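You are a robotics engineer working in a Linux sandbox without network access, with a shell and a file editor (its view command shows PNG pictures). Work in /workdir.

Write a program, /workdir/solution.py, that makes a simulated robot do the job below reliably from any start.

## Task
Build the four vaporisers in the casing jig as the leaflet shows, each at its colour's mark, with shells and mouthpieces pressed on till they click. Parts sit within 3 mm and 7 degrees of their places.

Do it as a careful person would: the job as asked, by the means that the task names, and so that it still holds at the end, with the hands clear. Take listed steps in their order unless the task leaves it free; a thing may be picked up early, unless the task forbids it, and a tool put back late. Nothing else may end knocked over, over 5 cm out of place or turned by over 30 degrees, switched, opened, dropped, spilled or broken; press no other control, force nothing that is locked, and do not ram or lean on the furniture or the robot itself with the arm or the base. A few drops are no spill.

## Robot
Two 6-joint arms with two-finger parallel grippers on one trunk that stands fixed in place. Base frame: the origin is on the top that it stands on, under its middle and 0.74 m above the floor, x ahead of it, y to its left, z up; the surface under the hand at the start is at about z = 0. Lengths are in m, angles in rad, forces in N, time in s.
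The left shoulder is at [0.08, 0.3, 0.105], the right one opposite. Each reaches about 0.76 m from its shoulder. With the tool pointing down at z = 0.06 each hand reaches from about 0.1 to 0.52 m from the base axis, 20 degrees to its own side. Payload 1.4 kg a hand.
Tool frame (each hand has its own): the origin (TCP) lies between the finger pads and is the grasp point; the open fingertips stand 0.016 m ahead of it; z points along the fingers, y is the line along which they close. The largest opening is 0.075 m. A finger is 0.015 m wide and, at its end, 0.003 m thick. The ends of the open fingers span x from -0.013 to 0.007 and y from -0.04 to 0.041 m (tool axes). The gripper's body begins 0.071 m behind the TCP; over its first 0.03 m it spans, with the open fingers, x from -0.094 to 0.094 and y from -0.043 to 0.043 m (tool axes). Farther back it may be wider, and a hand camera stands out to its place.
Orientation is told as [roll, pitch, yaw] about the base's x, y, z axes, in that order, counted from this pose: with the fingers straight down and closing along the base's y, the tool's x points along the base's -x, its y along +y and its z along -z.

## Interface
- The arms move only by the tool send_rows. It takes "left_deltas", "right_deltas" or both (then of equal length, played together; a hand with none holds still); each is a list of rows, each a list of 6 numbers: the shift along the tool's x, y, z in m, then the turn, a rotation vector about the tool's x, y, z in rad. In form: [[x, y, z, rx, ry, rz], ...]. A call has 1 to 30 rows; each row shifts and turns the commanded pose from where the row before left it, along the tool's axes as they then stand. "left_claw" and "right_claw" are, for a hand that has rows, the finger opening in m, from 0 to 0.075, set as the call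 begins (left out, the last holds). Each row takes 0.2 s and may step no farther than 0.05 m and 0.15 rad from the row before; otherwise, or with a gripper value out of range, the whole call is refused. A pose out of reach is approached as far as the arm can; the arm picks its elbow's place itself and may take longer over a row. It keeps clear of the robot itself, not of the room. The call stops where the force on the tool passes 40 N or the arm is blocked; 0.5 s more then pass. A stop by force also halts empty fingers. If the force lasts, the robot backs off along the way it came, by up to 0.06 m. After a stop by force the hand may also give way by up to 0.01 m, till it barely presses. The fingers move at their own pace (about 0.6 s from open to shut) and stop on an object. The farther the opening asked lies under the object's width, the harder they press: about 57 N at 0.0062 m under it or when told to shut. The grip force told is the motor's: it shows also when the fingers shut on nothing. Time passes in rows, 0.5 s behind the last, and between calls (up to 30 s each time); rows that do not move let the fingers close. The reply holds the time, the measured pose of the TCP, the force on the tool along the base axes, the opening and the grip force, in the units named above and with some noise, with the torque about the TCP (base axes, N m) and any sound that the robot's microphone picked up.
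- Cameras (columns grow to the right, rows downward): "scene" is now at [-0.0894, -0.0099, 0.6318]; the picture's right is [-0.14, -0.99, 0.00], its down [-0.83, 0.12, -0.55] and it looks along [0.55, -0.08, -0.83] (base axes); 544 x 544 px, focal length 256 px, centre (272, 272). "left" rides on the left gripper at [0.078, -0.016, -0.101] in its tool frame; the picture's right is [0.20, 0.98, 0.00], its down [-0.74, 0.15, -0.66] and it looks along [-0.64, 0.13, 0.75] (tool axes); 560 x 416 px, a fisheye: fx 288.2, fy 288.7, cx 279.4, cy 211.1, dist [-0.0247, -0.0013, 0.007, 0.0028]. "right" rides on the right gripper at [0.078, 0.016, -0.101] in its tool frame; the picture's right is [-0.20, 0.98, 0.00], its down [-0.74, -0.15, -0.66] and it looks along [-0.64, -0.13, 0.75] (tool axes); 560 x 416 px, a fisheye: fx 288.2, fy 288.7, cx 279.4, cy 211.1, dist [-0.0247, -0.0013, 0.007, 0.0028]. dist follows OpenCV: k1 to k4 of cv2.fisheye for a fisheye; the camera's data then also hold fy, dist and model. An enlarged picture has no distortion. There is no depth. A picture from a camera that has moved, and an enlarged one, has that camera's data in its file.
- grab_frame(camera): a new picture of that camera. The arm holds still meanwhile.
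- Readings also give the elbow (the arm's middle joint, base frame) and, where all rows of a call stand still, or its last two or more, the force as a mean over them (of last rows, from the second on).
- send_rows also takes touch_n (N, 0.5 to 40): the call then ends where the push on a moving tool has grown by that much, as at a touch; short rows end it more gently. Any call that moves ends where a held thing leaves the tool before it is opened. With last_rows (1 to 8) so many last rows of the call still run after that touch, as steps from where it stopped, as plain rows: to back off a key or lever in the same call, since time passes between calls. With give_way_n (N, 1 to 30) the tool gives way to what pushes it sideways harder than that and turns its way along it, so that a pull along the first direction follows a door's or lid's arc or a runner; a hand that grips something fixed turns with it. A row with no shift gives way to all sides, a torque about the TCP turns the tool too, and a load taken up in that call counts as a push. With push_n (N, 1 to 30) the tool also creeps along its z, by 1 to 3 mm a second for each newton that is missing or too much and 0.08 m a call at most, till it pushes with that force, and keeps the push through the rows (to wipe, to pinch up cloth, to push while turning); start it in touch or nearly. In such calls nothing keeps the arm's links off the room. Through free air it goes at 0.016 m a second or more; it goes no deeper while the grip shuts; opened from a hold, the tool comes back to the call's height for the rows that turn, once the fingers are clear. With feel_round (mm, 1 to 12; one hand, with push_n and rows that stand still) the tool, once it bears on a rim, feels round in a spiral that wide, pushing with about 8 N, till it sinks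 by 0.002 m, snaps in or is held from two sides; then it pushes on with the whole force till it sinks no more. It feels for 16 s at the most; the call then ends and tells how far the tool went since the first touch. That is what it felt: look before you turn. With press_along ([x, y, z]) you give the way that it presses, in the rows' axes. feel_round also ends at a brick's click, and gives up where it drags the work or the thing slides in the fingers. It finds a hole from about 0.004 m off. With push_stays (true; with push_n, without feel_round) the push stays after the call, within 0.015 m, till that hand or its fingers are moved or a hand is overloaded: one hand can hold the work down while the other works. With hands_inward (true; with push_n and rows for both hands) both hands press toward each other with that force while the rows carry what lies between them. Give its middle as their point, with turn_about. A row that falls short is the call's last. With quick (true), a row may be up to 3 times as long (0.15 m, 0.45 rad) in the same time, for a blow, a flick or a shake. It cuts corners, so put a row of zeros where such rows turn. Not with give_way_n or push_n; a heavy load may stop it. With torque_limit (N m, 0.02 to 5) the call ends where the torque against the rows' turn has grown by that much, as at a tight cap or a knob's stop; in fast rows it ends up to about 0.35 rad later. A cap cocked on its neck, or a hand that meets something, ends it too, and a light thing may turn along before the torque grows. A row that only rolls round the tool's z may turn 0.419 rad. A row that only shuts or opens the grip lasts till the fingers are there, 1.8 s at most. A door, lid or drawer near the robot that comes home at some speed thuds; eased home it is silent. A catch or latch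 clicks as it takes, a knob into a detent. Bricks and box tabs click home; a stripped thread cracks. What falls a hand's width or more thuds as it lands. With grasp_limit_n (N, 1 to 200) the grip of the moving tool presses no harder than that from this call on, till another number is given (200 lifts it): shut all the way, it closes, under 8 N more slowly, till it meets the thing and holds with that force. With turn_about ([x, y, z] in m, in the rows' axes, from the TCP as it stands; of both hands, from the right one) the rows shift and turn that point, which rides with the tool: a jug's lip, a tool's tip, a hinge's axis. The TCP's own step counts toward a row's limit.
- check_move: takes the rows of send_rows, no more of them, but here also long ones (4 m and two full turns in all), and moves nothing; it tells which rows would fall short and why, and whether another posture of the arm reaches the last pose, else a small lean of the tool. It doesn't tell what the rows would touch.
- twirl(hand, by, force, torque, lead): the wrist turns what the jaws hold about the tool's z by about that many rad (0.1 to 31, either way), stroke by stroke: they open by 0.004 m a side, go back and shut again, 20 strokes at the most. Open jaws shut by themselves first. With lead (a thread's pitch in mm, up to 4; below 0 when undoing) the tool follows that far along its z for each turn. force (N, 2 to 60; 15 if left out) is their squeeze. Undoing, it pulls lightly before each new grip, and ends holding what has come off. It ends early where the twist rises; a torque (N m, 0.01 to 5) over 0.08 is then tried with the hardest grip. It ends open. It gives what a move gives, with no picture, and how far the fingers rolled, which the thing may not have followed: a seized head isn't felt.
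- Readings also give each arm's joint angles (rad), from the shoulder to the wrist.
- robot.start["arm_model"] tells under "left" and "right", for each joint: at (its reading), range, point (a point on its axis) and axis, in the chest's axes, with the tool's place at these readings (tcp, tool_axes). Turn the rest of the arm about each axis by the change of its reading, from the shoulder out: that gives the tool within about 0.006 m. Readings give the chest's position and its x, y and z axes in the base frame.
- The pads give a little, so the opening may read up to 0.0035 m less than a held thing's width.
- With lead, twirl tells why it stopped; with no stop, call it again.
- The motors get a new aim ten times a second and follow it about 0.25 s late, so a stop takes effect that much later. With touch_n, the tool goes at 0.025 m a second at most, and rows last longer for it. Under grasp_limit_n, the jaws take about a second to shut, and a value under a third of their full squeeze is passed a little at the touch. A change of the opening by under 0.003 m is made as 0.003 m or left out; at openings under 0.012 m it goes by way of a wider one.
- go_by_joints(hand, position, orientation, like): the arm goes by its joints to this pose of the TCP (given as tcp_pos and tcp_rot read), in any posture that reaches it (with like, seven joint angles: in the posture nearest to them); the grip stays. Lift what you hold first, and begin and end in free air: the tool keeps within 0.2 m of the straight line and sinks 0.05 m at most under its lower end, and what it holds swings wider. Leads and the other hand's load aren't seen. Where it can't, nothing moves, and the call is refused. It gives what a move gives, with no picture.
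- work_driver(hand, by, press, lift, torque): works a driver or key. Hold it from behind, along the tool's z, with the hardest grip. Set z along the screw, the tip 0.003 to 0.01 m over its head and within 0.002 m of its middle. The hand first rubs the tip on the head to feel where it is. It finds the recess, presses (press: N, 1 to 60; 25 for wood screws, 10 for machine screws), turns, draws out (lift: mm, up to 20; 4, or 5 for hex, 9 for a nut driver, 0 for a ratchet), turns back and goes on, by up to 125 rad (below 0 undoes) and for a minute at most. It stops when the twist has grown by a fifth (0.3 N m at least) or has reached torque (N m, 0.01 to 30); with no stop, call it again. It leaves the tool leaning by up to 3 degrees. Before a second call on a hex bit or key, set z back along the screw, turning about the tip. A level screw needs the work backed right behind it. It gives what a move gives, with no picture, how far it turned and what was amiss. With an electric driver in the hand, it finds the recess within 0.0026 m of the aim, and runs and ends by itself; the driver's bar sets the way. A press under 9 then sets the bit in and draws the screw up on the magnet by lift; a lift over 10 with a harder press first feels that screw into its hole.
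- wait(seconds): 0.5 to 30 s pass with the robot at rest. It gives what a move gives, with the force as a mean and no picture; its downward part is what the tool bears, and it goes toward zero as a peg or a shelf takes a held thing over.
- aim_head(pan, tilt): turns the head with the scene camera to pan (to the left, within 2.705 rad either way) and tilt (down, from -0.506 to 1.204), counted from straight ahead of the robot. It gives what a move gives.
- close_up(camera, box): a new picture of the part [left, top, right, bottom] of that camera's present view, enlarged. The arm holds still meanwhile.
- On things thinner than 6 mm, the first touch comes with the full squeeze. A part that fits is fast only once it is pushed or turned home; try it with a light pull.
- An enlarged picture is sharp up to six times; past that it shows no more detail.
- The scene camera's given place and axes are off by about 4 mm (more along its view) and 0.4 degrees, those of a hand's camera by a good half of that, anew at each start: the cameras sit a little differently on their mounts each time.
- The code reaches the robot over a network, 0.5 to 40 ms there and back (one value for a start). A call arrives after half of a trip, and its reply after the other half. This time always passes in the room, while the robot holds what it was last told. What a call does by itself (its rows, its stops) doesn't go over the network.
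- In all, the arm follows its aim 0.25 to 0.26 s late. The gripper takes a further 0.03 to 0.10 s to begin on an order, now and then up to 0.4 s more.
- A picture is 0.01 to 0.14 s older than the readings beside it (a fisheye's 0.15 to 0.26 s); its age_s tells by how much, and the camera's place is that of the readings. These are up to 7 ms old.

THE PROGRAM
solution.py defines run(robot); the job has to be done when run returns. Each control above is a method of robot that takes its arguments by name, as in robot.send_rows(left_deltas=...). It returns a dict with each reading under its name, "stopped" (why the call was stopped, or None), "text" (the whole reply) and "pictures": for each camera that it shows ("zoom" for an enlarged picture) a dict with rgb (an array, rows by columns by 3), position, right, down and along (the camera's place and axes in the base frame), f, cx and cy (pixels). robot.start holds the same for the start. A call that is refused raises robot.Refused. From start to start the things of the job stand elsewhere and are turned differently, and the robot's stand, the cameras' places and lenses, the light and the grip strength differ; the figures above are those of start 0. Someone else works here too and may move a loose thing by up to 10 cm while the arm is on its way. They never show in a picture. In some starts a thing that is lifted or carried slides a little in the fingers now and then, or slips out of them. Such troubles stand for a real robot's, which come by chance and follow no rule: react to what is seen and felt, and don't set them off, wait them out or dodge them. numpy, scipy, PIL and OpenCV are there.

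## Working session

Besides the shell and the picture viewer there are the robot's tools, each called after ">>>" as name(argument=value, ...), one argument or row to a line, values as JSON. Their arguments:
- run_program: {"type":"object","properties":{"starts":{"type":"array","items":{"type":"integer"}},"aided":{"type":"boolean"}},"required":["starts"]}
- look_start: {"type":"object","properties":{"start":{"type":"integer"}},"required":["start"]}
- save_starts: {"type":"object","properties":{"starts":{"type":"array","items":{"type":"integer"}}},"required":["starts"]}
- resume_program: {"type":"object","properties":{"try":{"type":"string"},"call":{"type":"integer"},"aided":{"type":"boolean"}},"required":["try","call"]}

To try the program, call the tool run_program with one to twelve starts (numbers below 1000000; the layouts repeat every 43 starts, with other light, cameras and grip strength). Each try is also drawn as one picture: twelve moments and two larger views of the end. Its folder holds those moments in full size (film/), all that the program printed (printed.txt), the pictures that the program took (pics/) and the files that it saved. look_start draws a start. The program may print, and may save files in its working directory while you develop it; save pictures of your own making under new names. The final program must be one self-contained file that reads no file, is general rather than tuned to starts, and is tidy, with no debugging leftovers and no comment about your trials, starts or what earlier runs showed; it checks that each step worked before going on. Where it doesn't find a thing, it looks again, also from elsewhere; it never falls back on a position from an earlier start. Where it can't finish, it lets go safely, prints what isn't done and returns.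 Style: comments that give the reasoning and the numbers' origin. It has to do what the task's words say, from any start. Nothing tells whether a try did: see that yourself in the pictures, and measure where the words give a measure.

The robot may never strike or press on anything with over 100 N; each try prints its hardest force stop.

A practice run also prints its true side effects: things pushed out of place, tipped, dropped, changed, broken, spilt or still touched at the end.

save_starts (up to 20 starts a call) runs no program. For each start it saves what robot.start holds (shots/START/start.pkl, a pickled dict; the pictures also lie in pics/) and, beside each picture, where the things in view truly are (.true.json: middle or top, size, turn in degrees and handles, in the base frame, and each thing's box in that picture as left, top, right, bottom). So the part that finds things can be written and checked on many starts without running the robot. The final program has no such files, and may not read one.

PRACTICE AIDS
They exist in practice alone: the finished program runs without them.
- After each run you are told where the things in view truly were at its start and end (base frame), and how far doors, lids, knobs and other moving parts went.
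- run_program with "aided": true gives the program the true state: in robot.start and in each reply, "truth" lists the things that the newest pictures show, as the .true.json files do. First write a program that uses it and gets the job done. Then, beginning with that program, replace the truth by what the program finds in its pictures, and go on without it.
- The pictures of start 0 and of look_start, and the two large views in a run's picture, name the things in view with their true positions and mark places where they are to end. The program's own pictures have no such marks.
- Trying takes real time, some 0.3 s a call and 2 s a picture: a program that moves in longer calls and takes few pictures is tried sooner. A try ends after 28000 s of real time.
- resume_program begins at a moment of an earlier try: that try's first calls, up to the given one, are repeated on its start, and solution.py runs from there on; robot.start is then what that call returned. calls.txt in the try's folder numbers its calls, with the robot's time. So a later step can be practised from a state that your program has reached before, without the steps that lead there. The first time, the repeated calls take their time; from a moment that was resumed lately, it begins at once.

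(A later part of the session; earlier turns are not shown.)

```bash
cd /workdir && head -5 runs/033_start29/printed.txt && tail -20 runs/033_start29/calls.txt | cut -c1-200 && cat src/g_plan.py
```

```text
Looking again: operands could not be broadcast together with shapes (1408,) (1411,) .
Looking again: operands could not be broadcast together with shapes (1408,) (1412,) .
Looking again: operands could not be broadcast together with shapes (1408,) (1412,) .
Looking again: operands could not be broadcast together with shapes (1408,) (1412,) .
Looking again: operands could not be broadcast together with shapes (1408,) (1412,) .
586 371.4 s aim_head
587 371.4 s grab_frame
588 371.4 s close_up
589 371.5 s close_up
590 371.5 s close_up
591 371.6 s close_up
592 371.6 s close_up
593 371.6 s close_up
594 371.7 s close_up
595 371.7 s close_up
596 374.1 s aim_head
597 374.1 s grab_frame
598 374.1 s close_up
599 374.2 s close_up
600 374.2 s close_up
601 374.3 s close_up
602 374.3 s close_up
603 374.3 s close_up
604 374.4 s close_up
605 374.4 s close_up
from f_arm import *  # DEV


# ---------------------------------------------------------------------------
# Planning: the robot as balls, routes between postures, and the choice of grips.
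# ---------------------------------------------------------------------------
def finger_balls():
    """Balls (x, y, z, radius) that fill one finger; y counts from the opening."""
    sections, balls = np.array(FINGER[::-1], float).T, []
    for z, count in ((14.5, 4), (11, 5), (6, 5), (0, 5), (-8, 5), (-18, 5), (-30, 5), (-43, 5), (-58, 6)):
        x0, x1, y0, y1 = (np.interp(z, sections[0], column) for column in sections[1:])
        r = (y1 - y0) / 2
        balls += [(x, y0 + r, z, r) for x in np.linspace(x0 + r, x1 - r, count)]
    # The corners that meet the bench first when the hand leans.
    return np.array(balls + [(-8.4, 1.4, 15, 1), (6, 1.4, 15, 1), (6, 2, 8, 1.5), (-89, 12, -57, 7)]) * MM


FINGER_BALLS = finger_balls()
# The gripper's body and motor, and the camera on its strut (y as for the right hand).
BODY_BALLS = np.array([(x, y, -86, 22) for x in (-76, -45, -13) for y in (-26, 0, 26)]
                      + [(-44, 0, -128, 34), (20, 4, -113, 15), (50, 10, -113, 15), (84, 18, -110, 19)]) * MM
# Link, and a ball in its frame. These and the following are fitted to where check_move finds the
# robot in its own way. The first five are turret and upper arm; the wrist begins with the tenth.
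LINK_BALLS = [(0, (13, 0, -4), 59), (1, (0, 0, 41), 50), (1, (0, 0, 97), 40), (1, (0, 0, 145), 45), (1, (0, 0, 205), 48),
              (2, (0, 0, 0), 55), (2, (-55, 0, 20), 50), (2, (-57, 0, 90), 47), (2, (-58, 0, 165), 43),
              (3, (-3, 0, 6), 54), (3, (-40, 0, 60), 34), (3, (-75, 0, 80), 31), (4, (-3, 0, -7), 34)]
# The head's pole leans back from its foot between the arms.
POLE_BALLS = np.array([(0, 0, 22, 60), (-100, 0, 650, 90)] + [(39 - 0.4 * z, 0, z, 30 + z / 40) for z in range(65, 600, 35)]) * MM
# An arm's foot looks like a post on a thin plate, but is solid over the whole plate.
FOOT_BALLS = np.array([(60, 300 * side + y, 39, 47) for side in (1, -1) for y in (-72, 0, 72)]) * MM
FEET = [Thing("foot", Shape([block(MIXED, 0, 68, 72, 204)], spacing=1), shift(0.06, 0.3 * side)) for side in (1, -1)]
FAR = 40 * MM  # more room than this counts as free


def hand_balls(opening, side):
    """The hand's balls in the tool's frame, for one opening or a stack of them."""
    finger = FINGER_BALLS + np.asarray(opening)[..., None, None] / 2 * [0, 1, 0, 0]
    body = np.broadcast_to(BODY_BALLS * [1, -side, 1, 1], finger.shape[:-2] + BODY_BALLS.shape)
    return np.concatenate([finger, finger * [1, -1, 1, 1], body], -2)


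def placed(T, balls):
    """Balls moved by stacks of poses."""
    P = balls[..., :3] @ np.swapaxes(T[..., :3, :3], -1, -2) + T[..., None, :3, 3]
    return np.concatenate([P, np.broadcast_to(balls[..., 3:], P.shape[:-1] + (1,))], -1)


def arm_balls(foot, Q, hand):
    frames = link_frames(foot, Q)
    links = [placed(frames[link], np.array([[*at, r]]) * MM) for link, at, r in LINK_BALLS]
    return np.concatenate(links + [placed(frames[-1], hand)], -2)


def room_among(things, balls):
    """How far each ball is from the nearest thing, up to FAR."""
    flat = balls.reshape(-1, 4)
    P, r = np.ascontiguousarray(flat[:, :3]), flat[:, 3]
    room = np.full(len(P), FAR)
    if len(P) and things:
        for thing in things:
            near = np.flatnonzero(cdist([thing.middle], P)[0] - r < thing.shape.radius + FAR)
            if len(near):
                distance = thing.shape.distance(apply(inv(thing.T), P[near])) - r[near]
                room[near] = np.minimum(room[near], distance)
    return room.reshape(balls.shape[:-1])


class Space:
    """What one arm has to keep clear of while the other is parked."""

    def __init__(self, arm, other, things, floor=0.0):
        self.arm, self.things, self.floor = arm, list(things), floor
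        self.robot = np.vstack([FOOT_BALLS, POLE_BALLS, arm_balls(other.foot, PARKED, BODY_BALLS)])

    def from_robot(self, balls, slimmer=0.0):
        """How far the arm is from the rest of the robot, and its hand from its own upper arm. The balls
        overlap by 8 mm or so before anything meets."""
        P, r = balls[..., :3], balls[..., 3] - slimmer * (balls[..., 3] > 12 * MM)
        batches = np.array_split(P.reshape(-1, 3), 1 + r.size // BATCH)
        apart = np.concatenate([(cdist(B, self.robot[:, :3]) - self.robot[:, 3]).min(1) for B in batches]).reshape(r.shape) - r
        fold = np.linalg.norm(P[..., 9:, None, :] - P[..., None, :5, :], axis=-1) - r[..., 9:, None] - balls[..., None, :5, 3]
        return np.minimum(apart[..., 2:].min(-1), fold.min((-1, -2))) + 8 * MM

    def rooms(self, Q, opening, load=None):
        """For each posture, the room to things and the room over the bench.

        `load` is the held shape with its pose in the tool's frame.
        """
        arm, hand = self.arm, hand_balls(opening, self.arm.side)
        # The robot's own guard goes by its readings, and takes all but the fingers for slimmer.
        as_read = arm_balls(arm.read_foot, arm.as_read(Q), hand)
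        fingers = as_read[..., len(LINK_BALLS):-len(BODY_BALLS), :]
        guard = np.minimum(self.from_robot(as_read, 5 * MM), room_among(FEET, fingers).min(-1))
        if load is not None:
            points = apply(load[1], load[0].points[::len(load[0].points) // 70])
            hand = np.vstack([hand, np.c_[points, np.full(len(points), MM)]])
        balls = arm_balls(arm.foot, Q, hand)
        # Guard and feet are known to some 6 mm, and the robot is asked before each move. So that
        # much overlap still counts as a last bit of room.
        unsure = np.minimum(guard, room_among(FEET, balls[..., 2:, :]).min(-1))
        stout = balls.copy()  # the camera guides the hand; the links behind it are known to 10 mm only
        stout[..., :len(LINK_BALLS), 3] += 10 * MM
        room = np.min([room_among(self.things, stout[..., 2:, :]).min(-1), self.from_robot(balls),
                       np.maximum(unsure, 1.8 * MM + 0.1 * unsure), arm.from_barred(Q) / 2], axis=0)
        return room, (balls[..., 5:, 2] - balls[..., 5:, 3]).min(-1) - self.floor

    def room(self, Q, opening, load=None):
        return np.minimum(*self.rooms(Q, opening, load))

    def route(self, start, goal, *how):
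        """Postures, one per row, from start to goal. From behind its own foot, an arm may have to fold up first."""
        try:
            return self.roadmap(start, goal, *how)
        except Trouble:
            return np.vstack([self.roadmap(start, PARKED, *how), self.roadmap(PARKED, goal, *how)])

    def roadmap(self, start, goal, opening, load, rng):
        """The shortest free way over random postures between start and goal; its rows are short where room is scarce."""
        ends = np.array([start, goal])
        end_room = np.maximum(self.room(ends, opening, load), MM)
        raised = joints_for(self.arm.foot, np.array([shift(z=z) @ T for T in link_frames(self.arm.foot, ends)[-1]
                                                     for z in (0.02, 0.045, 0.08, 0.13)]))
        edges = {}

        def edge(a, b):
            key = a.tobytes() + b.tobytes()
            if key not in edges:
                Q = np.linspace(a, b, 2 + int(norm((b - a) * REACH) / (12 * MM)))
                edges[key] = Q, self.room(Q, opening, load)
            return edges[key]

        # Corners are cut and the arm trails by some mm, so 25 mm is asked for, less near the ends.
        for care, count in ((1, 30), (1, 70), (0.6, 70), (0.3, 120)):
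            share = rng.choice([0, 1, *rng.random(3)], (4 * count, 1))
            picks = start + share * (goal - start) + [0, -0.2, -0.15, 0, 0, 0] \
                + rng.normal(size=(4 * count, 6)) * 0.3 * rng.random((4 * count, 1)) ** 0.5 * count / 50
            picks = np.vstack([raised, picks, PARKED])
            picks = picks[np.isfinite(self.arm.strain(picks))]
            nodes = np.vstack([ends, picks[self.room(picks, opening, load) > 0.7 * care * end_room.min()][:count]])
            length = cdist(nodes * REACH, nodes * REACH) + 0.04
            for _ in range(3 * count):
                total, before = dijkstra(length, indices=1, return_predecessors=True)
                if np.isinf(total[0]):
                    break
                stops = [0]
                while stops[-1] != 1:
                    stops.append(before[stops[-1]])
                for i, j in zip(stops, stops[1:]):
                    Q, room = edge(nodes[i], nodes[j])
                    away = cdist(Q * REACH, ends * REACH)
                    need = care * np.minimum((0.7 * end_room + 0.25 * away).min(1), 25 * MM)
                    if ((room < need) & (away.min(1) > 8 * MM)).any():
                        length[i, j] = length[j, i] = np.inf
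                        break
                else:
                    legs = [edge(nodes[i], nodes[j]) for i, j in zip(stops, stops[1:])]
                    return self.timed(np.vstack([leg[0] for leg in legs]), np.concatenate([leg[1] for leg in legs]))
        raise Trouble(f"no free way for the {self.arm.hand} arm")

    def timed(self, Q, room):
        """A densely sampled way as rows, each within the interface's limits."""
        T = link_frames(self.arm.foot, Q)[-1]
        turn = Rotation.from_matrix(np.swapaxes(T[:-1, :3, :3], 1, 2) @ T[1:, :3, :3]).magnitude()
        rows = np.max([np.linalg.norm(np.diff(T[:, :3, 3], axis=0), axis=1) / 0.046, turn / 0.14,
                       np.linalg.norm(np.diff(Q, axis=0) * REACH, axis=1)
                       / np.clip(1.6 * room[1:], 14 * MM, 64 * MM)], axis=0)
        clock = np.r_[0, np.cumsum(rows + 1e-9)]
        ticks = np.linspace(0, clock[-1], int(np.ceil(clock[-1])) + 1)[1:]
        return np.array([np.interp(ticks, clock, q) for q in Q.T]).T

    def vantages(self, point, distances, rng, count=2500):
        """Free postures from which the hand's camera sees the point beyond the fingers. Near an arm's
        foot there are few; then a flatter, farther view will do, with the point off the picture's middle."""
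        arm, found = self.arm, np.zeros((0, 6))
        for bold in (0, 0.5, 1, 1, 1):
            sight = -unit(rng.normal(size=(count, 3)) * [1, 1, 0] * (0.5 + 0.4 * bold) + UP)
            right = unit(np.cross(sight, rng.normal(size=(count, 3))))
            C = np.zeros((count, 4, 4)) + np.eye(4)
            # The fingers fill the picture's lower half, so the point is kept some 18 degrees above its middle.
            turns = (rng.uniform(-1, 1, (count, 3)) * [10, 30, 0] * bold - [18, 0, 0]) * DEG
            C[:, :3, :3] = np.stack([right, np.cross(sight, right), sight], -1) @ Rotation.from_rotvec(turns).as_matrix()
            C[:, :3, 3] = point - sight * rng.uniform(distances[0], distances[1] + 0.1 * bold, (count, 1))
            Q = joints_for(arm.foot, C @ inv(arm.mount))
            keep = np.flatnonzero(arm.strain(Q) < 0.3 + 0.6 * bold)[:200]
            Q, eye = Q[keep], C[keep, :3, 3]
            ray = point + np.linspace(0.2, 0.9, 12)[:, None, None] * (eye - point)
            clear = room_among(self.things, np.dstack([ray, np.zeros(ray.shape[:2])])).min(0) > 10 * MM
            robot = np.vstack([self.robot[len(FOOT_BALLS):], arm_balls(arm.foot, PARKED, BODY_BALLS)[:1]])
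            clear &= (np.linalg.norm(ray[:, :, None] - robot[:, :3], axis=-1) > robot[:, 3] - 10 * MM).all((0, 2))
            if clear.any():
                found = np.vstack([found, Q[clear][self.room(Q[clear], arm.opening) > 22 * MM]])
            if len(found) >= 12:
                break
        return found


TIP = FINGER[0][0] * MM  # the fingertips, ahead of the TCP
BACK = 32 * MM  # from this far back the hand looks at a part, and so far it withdraws
LIFT = 25 * MM
HOVER = 14 * MM  # over what a part goes onto, the hand first looks from this height
SLANTS = (-15, 15, -30, 30, -45, 45)  # degrees; see grips_of
SPARES = ((7 * MM, 0.0), (4 * MM, 0.25), (2.2 * MM, 0.9))  # room between finger and part, and its cost


def lifted(tool, by, cornered):
    """The tool raised with what it has gripped. Out of a corner it leaves by the way that it came, if that is steep."""
    return np.where(cornered & (tool[..., 2:3, 2:3] < -0.7), tool @ shift(z=-by), shift(z=by) @ tool)


class Grips:
    """Ways to hold a part: poses G of the tool in the part's frame, the widths between the jaws,
    the heights in the part that they close on, and what each costs."""

    def __init__(self, G, width, height, cost):
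        self.G, self.width, self.height, self.cost = G, width, height, cost
        self.lean = np.arccos(np.clip(-G[:, 2, 2], -1, 1))
        self.family = np.unique(G[:, :3, :3].round(3).reshape(-1, 9) + 0.0, axis=0, return_inverse=True)[1].ravel()

    def plus(self, G, width, height, cost):
        """These grips and, after them, some more."""
        return Grips(np.r_[self.G, G], np.r_[self.width, width], np.r_[self.height, height], np.r_[self.cost, cost])


@functools.lru_cache
def grips_of(kind, slants=(0,), offsets=(0,)):
    """A hold is (axis that the fingers close along, width, heights of its middle, cost, bites),
    a bite being how far the tips pass that middle. The tool may come from any side about the axis.
    With a slant, in degrees about the part's z, they close on its rounded corners instead; with an
    offset, in mm, beside its middle."""
    holds = {CAP: [(1, 24, [7.5], -0.4, [0.5]), (0, 38, [7.5], 0, [0.5]),
                   (1, 19.5, [14.5], 1.4, [1, 0]), (0, 33.7, [14.5], 1.8, [1, 0])],
             CORE: [(1, 18.4, [57, 63], 0, [8, 4, 1.5]), (0, 31.6, [57, 63], 0.4, [8, 4, 1.5])],
             SHELL: [(1, 24, [60, 48, 36], 0, [7, 3]), (0, 38, [60, 66, 48, 36], 0.4, [7, 3])],
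             SEAL: [(1, 9.6, [10.5], 0, [4, 2, 0.5]), (0, 16, [10.5], 0.4, [4, 2, 0.5]),
                    (0, 32.2, [1.5], 1, [2.5, 1])],
             MOUTHPIECE: [(1, 10.4, [26.8], 0, [4, 2]), (0, 23, [24.5], 2, [4, 2]),
                          (0, 38, [9], 0.3, [6, 4, 2]), (1, 24, [9], 0.5, [2, 0.5])]}
    found, shape = [], next(iter(kind.shapes.values()))
    for (axis, width, heights, cost, bites), slant, offset in itertools.product(holds[kind], slants, offsets):
        if slant and axis:
            continue
        corners = next(p for p in shape.pieces if p.span[0] < heights[0] * MM < p.span[1]).corners / MM
        width += np.ptp(corners @ rz(slant * DEG)[:, axis]) - np.ptp(corners[:, axis])
        cost += bool(slant) * (1 + abs(slant) / 60) + abs(offset) / 5
        beside = offset * MM * rz(slant * DEG)[:, 1 - axis]
        for height, bite, angle, flip in itertools.product(heights, bites, np.arange(-180, 180, 6) * DEG, (1, -1)):
            y = flip * rz(slant * DEG)[:, axis]
            z = -rot(y * angle) @ UP
            G = pose(np.array([np.cross(y, z), y, z]).T, beside + height * MM * UP + (bite * MM - TIP) * z)
            # Fingers that go 1 mm too deep must still not meet a wider piece of the part.
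            balls = placed(G @ shift(z=MM), hand_balls((width + 0.8) * MM, 1))
            if (shape.distance(balls[:, :3]) > balls[:, 3]).all():
                shallow = 0.8 * (max(bites) - bite) / max(max(bites) - min(bites), 1)
                found.append((G, width * MM, height * MM, cost + shallow + 0.02 * abs(height - heights[0])))
    return Grips(*(np.array(column) for column in zip(*found)))


class Move:
    """One carry: which arm takes the part with which grip, and in which pose it lets it go.

    `rest` is the pose that the part then settles in on the bench, None if it is built in.
    """

    def __init__(self, cost=np.inf, planner=None, arm=None, grip=0, target=None, release=0.0, rest=None):
        self.cost, self.arm, self.target, self.rest = cost, arm, target, rest
        self.begun = False  # the part stands on its seat already, and is not to be lifted
        if planner:
            self.part, self.cornered, grips = planner.part, planner.cornered, planner.grips
            self.G, self.width, self.height = grips.G[grip], grips.width[grip], grips.height[grip]
            self.opening, self.release = self.width + 2 * planner.picks[arm][1][grip], self.width + 2 * release


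def cheapest(moves):
    return min(moves, key=lambda move: move.cost, default=Move())


class Planner:
    """Chooses grips and, where one grip will not do, places to set the part down between them.

    Costs come as one number for each grip, inf where that grip cannot be had.
    """

    REGRIP = 1.5  # the cost of setting a part down and taking it again

    def __init__(self, arms, things, part, zone, taken=None):
        """Where a hand already holds the part, `taken` is the move that it took it with."""
        self.arms, self.part, self.zone, self.grips = arms, part, zone, grips_of(part.kind)
        self.holder = next((arm for arm in arms if arm.held is part), None)
        if self.holder:  # the grip that it has now cannot be taken anew
            self.grips = self.grips.plus([inv(self.holder.in_hand)], taken.width, taken.height, np.inf)
        self.things = [t for t in things if t is not part]
        self.jig = next(t for t in things if t.shape is JIG)
        self.spaces = {arm: Space(arm, other, self.things) for arm, other in zip(arms, arms[::-1])}
        self.cornered = False
        self.picks = self.ways_to_pick()
        # Close to a wall or to an arm's foot, worse grips will have to do.
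        for bearable, slants, offsets in ((2.5, SLANTS, (0,)), (4, (0, *SLANTS), (-4, 4))):
            if self.cheapest_pick() > bearable:
                self.cornered = True
                self.add_grips(grips_of(part.kind, slants, offsets))

    def add_grips(self, more):
        """Adds those of many more grips that can be had on the part as it is."""
        known, self.grips = self.grips, more
        can = np.isfinite([cost for cost, _ in self.ways_to_pick().values()]).any(0)
        self.grips = known.plus(more.G[can], more.width[can], more.height[can], more.cost[can])
        self.picks = self.ways_to_pick()

    def above_bench(self, T):
        """Which grips keep the hand off the bench, with the part at T."""
        up, shut = T[2] @ self.grips.G, hand_balls(0.0, 1)  # the way up in the tool's axes, and the tool's height
        heights = up[:, :3] @ shut[:, :3].T + up[:, 3:] - shut[:, 3]
        heights[:, :-len(BODY_BALLS)] -= np.abs(up[:, 1:2]) * self.grips.width[:, None] / 2  # opened, one finger is lower
        return heights.min(1) > 1.2 * MM

    def rate(self, arm, T, wanted=True, rise=LIFT, cornered=False):
        """The cost of each wanted grip on the part at T, and the spare opening that it has there."""
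        cost, spare = np.full(len(self.grips.G), np.inf), np.zeros(len(self.grips.G))
        every = np.flatnonzero(wanted & self.above_bench(T))
        for index in np.array_split(every, 1 + len(every) // 100):  # in batches, to spare memory
            tool = T @ self.grips.G[index]
            stops = [tool, tool @ shift(z=-BACK / 3), tool @ shift(z=-BACK),
                     lifted(tool, rise / 2, cornered), lifted(tool, rise, cornered)]
            Q = joints_for(arm.foot, np.array(stops))
            strain = arm.strain(Q).max(0)
            again = np.isfinite(strain)
            for extra, price in SPARES:
                index, Q, strain = index[again], Q[:, again], strain[again]
                if len(index) == 0:
                    break
                room, floor = (r.min(0) for r in self.spaces[arm].rooms(Q, self.grips.width[index] + 2 * extra))
                now = (price + strain + 2 * ramp(-room, -7 * MM, -MM) ** 2 + 2 * ramp(-room, -2 * MM, -1.2 * MM)
                       + 0.5 * ramp(-floor, -3 * MM, -MM))
                better = (room > 1.2 * MM) & (floor > MM) & (now < cost[index])
                cost[index[better]], spare[index[better]] = now[better], extra
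                again = (room < 7 * MM) & (room > -8 * MM)
        return cost, spare

    def ways_to_pick(self):
        """For each arm, the cost of each grip on the part as it is, and the spare opening for it."""
        picks, G = {}, self.grips.G
        for arm in self.arms:
            if self.holder:
                picks[arm] = np.where(np.isinf(self.grips.cost) & (arm is self.holder), 0, np.inf), np.zeros(len(G))
                continue
            cost, spare = self.rate(arm, self.part.T, cornered=self.cornered)
            for failed in (grip for hand, grip in self.part.failed if hand is arm):
                cost += 1.5 * ramp((G[:, :3, :3] * failed[:3, :3]).sum((1, 2)), 2.6, 3)  # like it within 37 degrees
            picks[arm] = cost + self.grips.cost, spare
        return picks

    def cheapest_pick(self):
        return min(cost.min() for cost, _ in self.picks.values())

    def can_pick(self):
        return np.isfinite(self.cheapest_pick())

    def builds(self, seats):
        """(arm, seat, costs, spares) for each arm and each way round that the part may sit."""
        kind, builds = self.part.kind, []
        # Fingers that hold a mouthpiece by its body land on the shell's rim before it has clicked.
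        wanted = (self.grips.lean < kind.lean) & (self.grips.height > kind.clicks * (kind.lips[-1] + 10 * MM))
        for arm, T in itertools.product(self.arms, seats):
            cost, spare = self.rate(arm, shift(z=kind.drop) @ T, wanted, kind.rise + HOVER)
            # The wrist is soft: a push goes straight down only if the wrist stands over the part.
            wrist = levers(link_frames(arm.foot, joints_for(arm.foot, T @ self.grips.G)), T[:3, 3])[:, 3:, 2]
            builds.append((arm, T, cost + np.nan_to_num(wrist ** 2).sum(1) / kind.lever ** 2, spare))
        return builds

    def spots(self):
        """Free places on the bench, the roomiest first, with what each costs."""
        xy = np.stack(np.meshgrid(np.arange(0.1, 0.48, 0.015), np.arange(-0.5, 0.5, 0.015)), -1).reshape(-1, 2)
        xy = xy[[self.zone((x, y, 0), 40 * MM) for x, y in xy]]
        room = room_among(self.things, np.c_[xy, np.full(len(xy), 5 * MM), np.full(len(xy), 28 * MM)])
        chosen = []
        for i in np.argsort(-room, kind="stable")[:(room > 0).sum()]:
            if np.linalg.norm(xy[chosen] - xy[i], axis=1).min(initial=1) > 0.05:
                chosen.append(i)
        # Short carries are the safer ones.
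        way = sum(np.linalg.norm(xy[chosen] - t.middle[:2], axis=1) for t in (self.part, self.jig))
        return xy[chosen], 0.6 * (1 - room[chosen] / FAR) + 0.7 * (way - norm((self.part.middle - self.jig.middle)[:2]))

    def places(self):
        """Poses to let the part go in, the poses that it then comes to rest in, and their costs."""
        kind, shape, found = self.part.kind, self.part.shape, []
        xy, prices = self.spots()
        # Where it has no room to be turned, it can be carried off just as it lies.
        rests = [R @ rz(turn) for R, _ in kind.rests for turn in (0, np.pi)[:1 + kind.symmetric]]
        now = max(rests, key=lambda R: R[2] @ self.part.T[2, :3])
        new = all(R[2] @ now[2] < 0.99 for R, _, _ in kind.ways_down)
        for R, tilt, price in kind.ways_down + [(now, 0.0, 1.0)] * new:
            if R[2] @ now[2] > 0.99:  # such carries must not go on for ever
                price += 0.4 * self.part.carries
            # From its narrow side it is turned up lengthwise; that way it rights itself from farther.
            lengthwise = abs(now[2, 0]) > 0.5 and R[2, 2] > 0.99
            tipped = ry(1.3 * tilt) if lengthwise else rx(tilt)
            held, down = resting(shape, tipped @ R, np.zeros(2)), resting(shape, R, np.zeros(2))
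            edge = shape.corners[np.argmin(shape.corners @ held[2, :3])]  # it rocks back on this
            down[:2, 3] += (apply(held, edge) - apply(down, edge))[:2] * [lengthwise, not lengthwise]
            for (x, y), extra in zip(xy, prices):
                for yaw in np.arange(0, 360, 30) * DEG:
                    T = pose(rz(yaw), (x, y, 0))
                    found.append((T @ held, T @ down, price + extra))
        return [np.array(column) for column in zip(*found)]

    def table(self, arm, places):
        """The cost of each grip at each of many places, with no look at the things around.

        Grips that differ only by some millimetres along the part are reckoned as one.
        """
        table = np.full((len(places), len(self.grips.G)), np.inf, np.float32)
        tilts = np.round(places[:, 2, :3], 3)
        for tilt in np.unique(tilts, axis=0):
            rows = np.flatnonzero((tilts == tilt).all(1))
            usable = np.flatnonzero(self.above_bench(places[rows[0]]))
            _, first, same = np.unique(self.grips.family[usable], return_index=True, return_inverse=True)
            for some in np.array_split(rows, 1 + len(rows) // 40):
                tool = places[some, None] @ self.grips.G[usable[first]]
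                strain = arm.strain(joints_for(arm.foot, np.array([tool, tool @ shift(z=-BACK)]))).max(0)
                table[np.ix_(some, usable)] = strain[:, same]
        return table

    def by_way_of(self, builds=None, away_from=()):
        """The best move to a free place, with what it costs to go on from there to the `builds`."""
        held, down, price = self.places
        price = price + self.REGRIP + sum(6 * ramp(-np.linalg.norm((down[:, :3, 3] - P)[:, :2], axis=1), -0.17, -0.1)
                                          for P in away_from)
        puts = {arm: self.table(arm, held) for arm in self.arms}
        onward, after = {}, 0.0
        if builds:
            takes = {arm: self.table(arm, down) + self.grips.cost for arm in self.arms}
            onward = {arm: np.min([cost for a, _, cost, _ in builds if a is arm], axis=0) for arm in self.arms}
            for further in (True, True, False):  # it may have to be set down twice more
                after = np.min([(takes[arm] + onward[arm]).min(1) for arm in self.arms], axis=0)
                if further:
                    onward = {arm: np.minimum(onward[arm], (puts[arm] + (price + after + 1)[:, None]).min(0))
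                              for arm in self.arms}
        hoped = np.min([(puts[arm] + self.picks[arm][0]).min(1) for arm in self.arms], axis=0) + price + after
        best = Move()
        for tried in range(80):
            k = hoped.argmin()
            if hoped[k] >= best.cost - 0.2 or (tried > 10 and np.isfinite(best.cost)):
                break
            rest = np.inf if builds else 0
            for arm, cost in onward.items():
                hope = takes[arm][k] + cost
                wanted = np.isfinite(hope) & (hope <= np.sort(hope)[50])
                rest = min(rest, (self.rate(arm, down[k], wanted)[0] + self.grips.cost + cost).min())
            for arm in self.arms if np.isfinite(rest) else ():
                cost = self.picks[arm][0]
                hope = puts[arm][k] + cost
                put, release = self.rate(arm, held[k], np.isfinite(hope) & (hope <= np.sort(hope)[50]))
                total = cost + put + price[k] + rest
                i = total.argmin()
                best = cheapest([best, Move(total[i], self, arm, i, held[k], release[i], down[k])])
            # What was wrong with this place is likely to be wrong with its neighbours, too.
            hoped += 0.15 * (np.linalg.norm(held[:, :3, 3] - held[k, :3, 3], axis=1) < 0.04)
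            hoped[k] = np.inf
        return best

    def straight_in(self, builds):
        """The best move that builds the part in with one grip."""
        moves = []
        for arm, T, cost, release in builds:
            total = self.picks[arm][0] + cost
            i = total.argmin()
            moves.append(Move(total[i], self, arm, i, T, release[i]))
        return cheapest(moves)

    def to_seat(self, seats):
        """The first move of the best way to build the part in; its cost is inf if there is none."""
        if not self.can_pick():
            return Move()
        builds = self.builds(seats)
        move = self.straight_in(builds)
        if move.cost > self.REGRIP + 1 and any(np.isfinite(cost).any() for _, _, cost, _ in builds):
            return cheapest([move, self.by_way_of(builds)])
        return move

    def aside(self, seats, away_from=()):
        """The best move to a free place; if it can be, one from which the part can be built in later."""
        if not self.can_pick():
            return Move()
        move = self.by_way_of(self.builds(seats), away_from)
        return move if np.isfinite(move.cost) else self.by_way_of(None, away_from)
```

View /workdir/runs/033_start29/film.png

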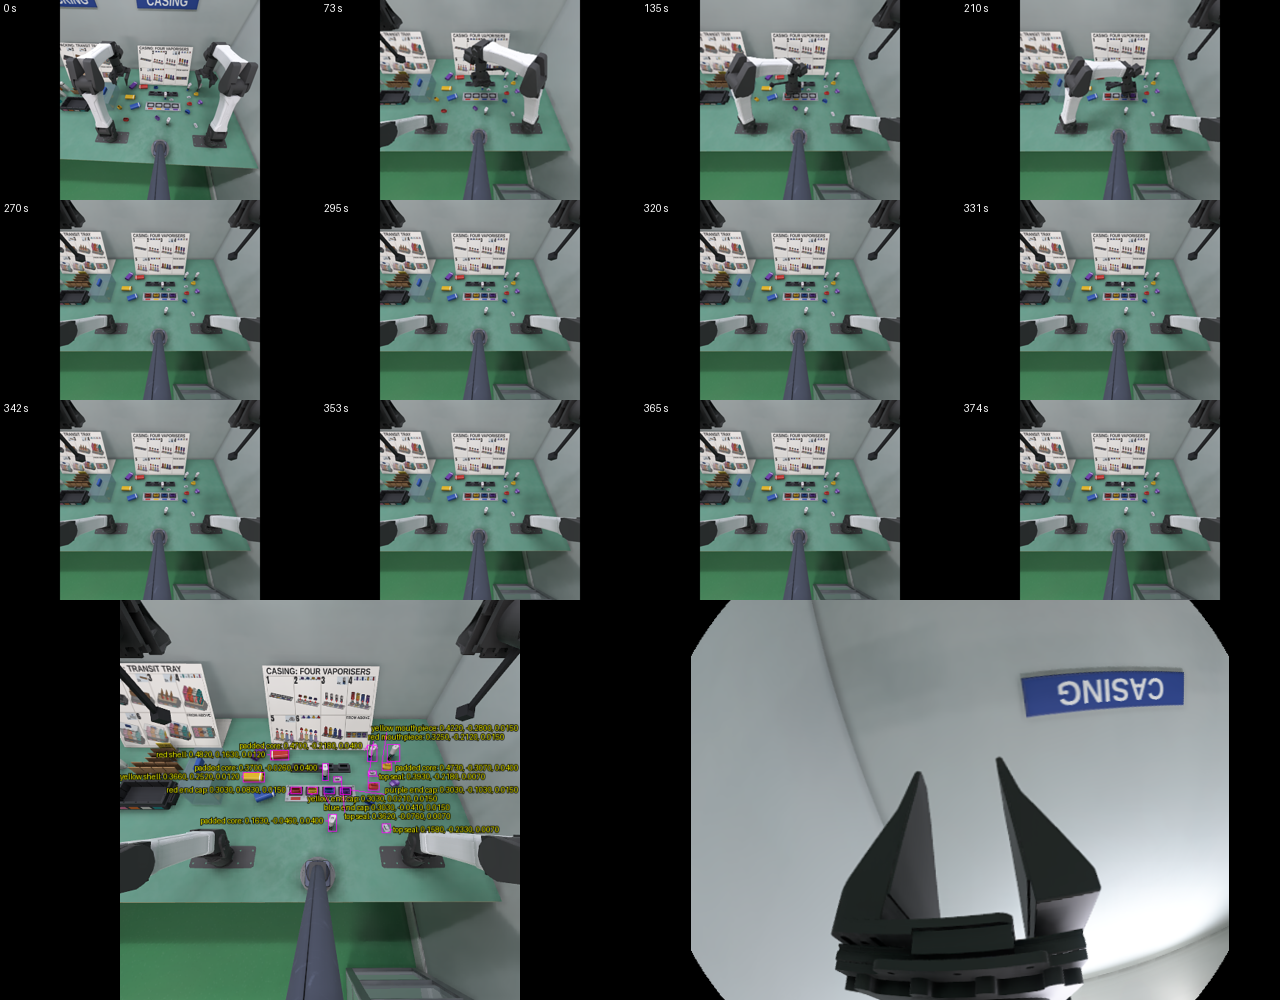

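```bash
cd /workdir && cat src/j_job.py
```

```text
from i_hands import *  # DEV


# ---------------------------------------------------------------------------
# The job: what to do next, and what to do when that goes wrong.
# ---------------------------------------------------------------------------
class Job(Hands):
    TRIES = 12  # so many troubles with one nest, and it is left as it is
    PATIENCE = 40  # the same for the whole job
    ROUNDS = 400  # a job without troubles takes about 70

    def __init__(self, robot):
        super().__init__(robot)
        self.move, self.nest = None, None  # the move under way, and the nest that it is made for
        self.checked = None  # the step at which stock was last taken; None after a trouble
        self.fumbles = 0  # troubles with the part that is now in the hand

    def step(self):
        """The first of the leaflet's steps that is not done, and the nests that still need it."""
        nests = [nest for nest in self.nests if nest.kind and nest.troubles < self.TRIES]
        nests = [nest for nest in nests if nest in dev.choose(self)]  # DEV
        step = min((len(nest.parts) for nest in nests), default=len(STEPS))
        return step, [nest for nest in nests if len(nest.parts) == step]

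    def take_stock(self):
        """Finds out anew where everything is."""
        view, screens = self.survey()
        for nest in self.nests:
            if nest.doubtful or any(nest.takes(part) and part.last_seen is not None
                                    and norm((part.last_seen - nest.T[:3, 3])[:2]) < 0.04 for part in self.missing()):
                self.inspect(nest)
        sought = self.missing()
        patches = self.search(view, screens, 0.75, sought)
        for part in sought:
            if part.T is not None and any(t.shape is part.shape and norm(t.middle - part.middle) < 10 * MM for t in self.misread):
                patches.append(part.middle)
                part.T = None
        dev.scene(view, self.parts, screens)  # DEV
        for arm in self.arms:
            if not arm.calibrated:
                self.calibrate(arm)
        step, nests = self.step()
        needed = any(nest.takes(part) for nest in nests for part in self.missing())
        if self.missing():
            self.scout(view, screens, patches, 10 if needed else 5 * bool(nests))
        self.checked = step
        dev.checkpoint("stock", self)  # DEV

    def planner(self, part):
        return Planner(self.arms, self.things(), part, self.zone, self.move)

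    def in_the_way(self, nest, part):
        """Whether another loose part is where this one has to come down."""
        seat, kind = nest.seats(part.kind)[0], part.kind
        points = np.vstack([apply(shift(z=z) @ seat, part.shape.points[::5]) for z in np.linspace(0, kind.rise + HOVER, 5)])
        others = [other for other in self.loose() if other is not part]
        return room_among(others, np.c_[points, np.zeros(len(points))]).min() < 2 * MM

    def seats_for(self, part):
        return next(nest for nest in self.nests if part.paint in (nest.colour, WHITE)).seats(part.kind)

    def choose(self, nests):
        """The best move for one of these nests. Where there is none, one that makes room."""
        options, crowded = [], []
        for nest in nests:
            for part in [part for part in self.loose() if nest.takes(part)]:
                planner, seat = self.planner(part), nest.begun(part)
                if seat is not None:
                    move = planner.straight_in(planner.builds([seat]))
                    move.begun = True
                else:
                    move = Move() if self.in_the_way(nest, part) else planner.to_seat(nest.seats(part.kind))
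                if np.isfinite(move.cost):
                    options.append((move.cost + 0.3 * (move.arm is not self.out), move, nest))
                else:
                    crowded.append((nest, part, nest.T[:3, 3] if planner.can_pick() else part.middle))
            if options and not nest.kind.coloured:  # any of the like parts will do for any nest
                break
        if options:
            return min(options, key=lambda option: option[0])[1:]
        for reach in (0.06, 0.11):
            for nest, part, spot in crowded:
                for other in sorted(self.loose(), key=lambda other: norm((other.middle - spot)[:2])):
                    if other is not part and norm((other.middle - spot)[:2]) < reach + other.shape.radius:
                        move = self.planner(other).aside(self.seats_for(other), [part.middle, nest.T[:3, 3]])
                        if np.isfinite(move.cost):
                            return move, nest
        for nest, part, _ in crowded:  # set down anywhere else, it may lie better
            move = self.planner(part).aside(nest.seats(part.kind), [part.middle]) if part.carries < 4 else Move()
            if np.isfinite(move.cost):
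                return move, nest
        for nest in nests:
            nest.troubles += 3
        for _, part, _ in crowded:
            self.distrust(part, part)
        raise Trouble(f"no {nests[0].kind.name} that is still needed can be {'gripped' if crowded else 'found'}")

    def deliver(self):
        """Brings the held part to where it was meant for. If it has slid, that is planned anew;
        after a trouble it is set down, so that stock can be taken."""
        arm, part, nest = self.move.arm, self.move.part, self.nest
        if self.fumbles > 3:
            return self.abandon(arm)
        if self.fumbles or self.shifted(self.move):
            planner, move = self.planner(part), Move()
            if nest.takes(part) and not self.fumbles and not self.in_the_way(nest, part):
                move = planner.to_seat(nest.seats(part.kind))
            if np.isinf(move.cost):
                move = planner.aside(self.seats_for(part), [nest.T[:3, 3]])
            # Failing all else, it goes back to where it was taken from.
            self.move = move if np.isfinite(move.cost) else Move(0, planner, arm, -1, part.T, 3 * MM, part.T)
            dev.move(self.move, "REPLAN")  # DEV
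        if self.move.rest is None:
            self.build_in(self.move, nest)
        else:
            self.set_down(self.move)

    def advance(self):
        """Does the next thing that there is to do; False when nothing is left."""
        if self.out and self.out.held:
            self.deliver()
            return True
        self.unfold()
        self.move, self.nest, self.fumbles = None, None, 0
        step, nests = self.step()
        if step != self.checked:
            self.take_stock()
        elif nests:
            self.move, self.nest = self.choose(nests)
            dev.move(self.move, "MOVE")  # DEV
            self.take(self.move)
        else:
            return False
        return True

    def work(self):
        troubles = 0
        for _ in range(self.ROUNDS):
            try:
                if troubles > self.PATIENCE or not self.advance():
                    return
            except (Trouble, self.robot.Refused, ValueError, cv2.error) as trouble:
                dev.trouble(trouble, self)  # DEV
                print(f"Looking again: {trouble}.")
                troubles, self.checked = troubles + 1, None
                if self.move:
                    self.fumbles += 1
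                    self.nest.troubles += 1
                    ways = [self.move.G, HALF_TURN @ self.move.G][:1 + self.move.part.kind.symmetric]
                    self.move.part.failed += [(self.move.arm, G) for G in ways]

    def close(self):
        """Leaves the hands empty and clear, and tells what is not done."""
        for _ in range(3):
            try:
                if self.out and self.out.held:
                    self.abandon(self.out)
                self.park()
            except (Trouble, self.robot.Refused) as trouble:
                print(f"While parking: {trouble}.")
        undone = [f"{COLOURS[nest.colour]} from its {nest.kind.name} on" for nest in self.nests if nest.kind]
        if not self.nests:
            print("Not done: the jig was not found.")
        else:
            print(f"Not done: {'; '.join(undone)}." if undone else "All four vaporisers are built.")


def run(robot):
    job = Job(robot)
    job.work()
    job.close()
```

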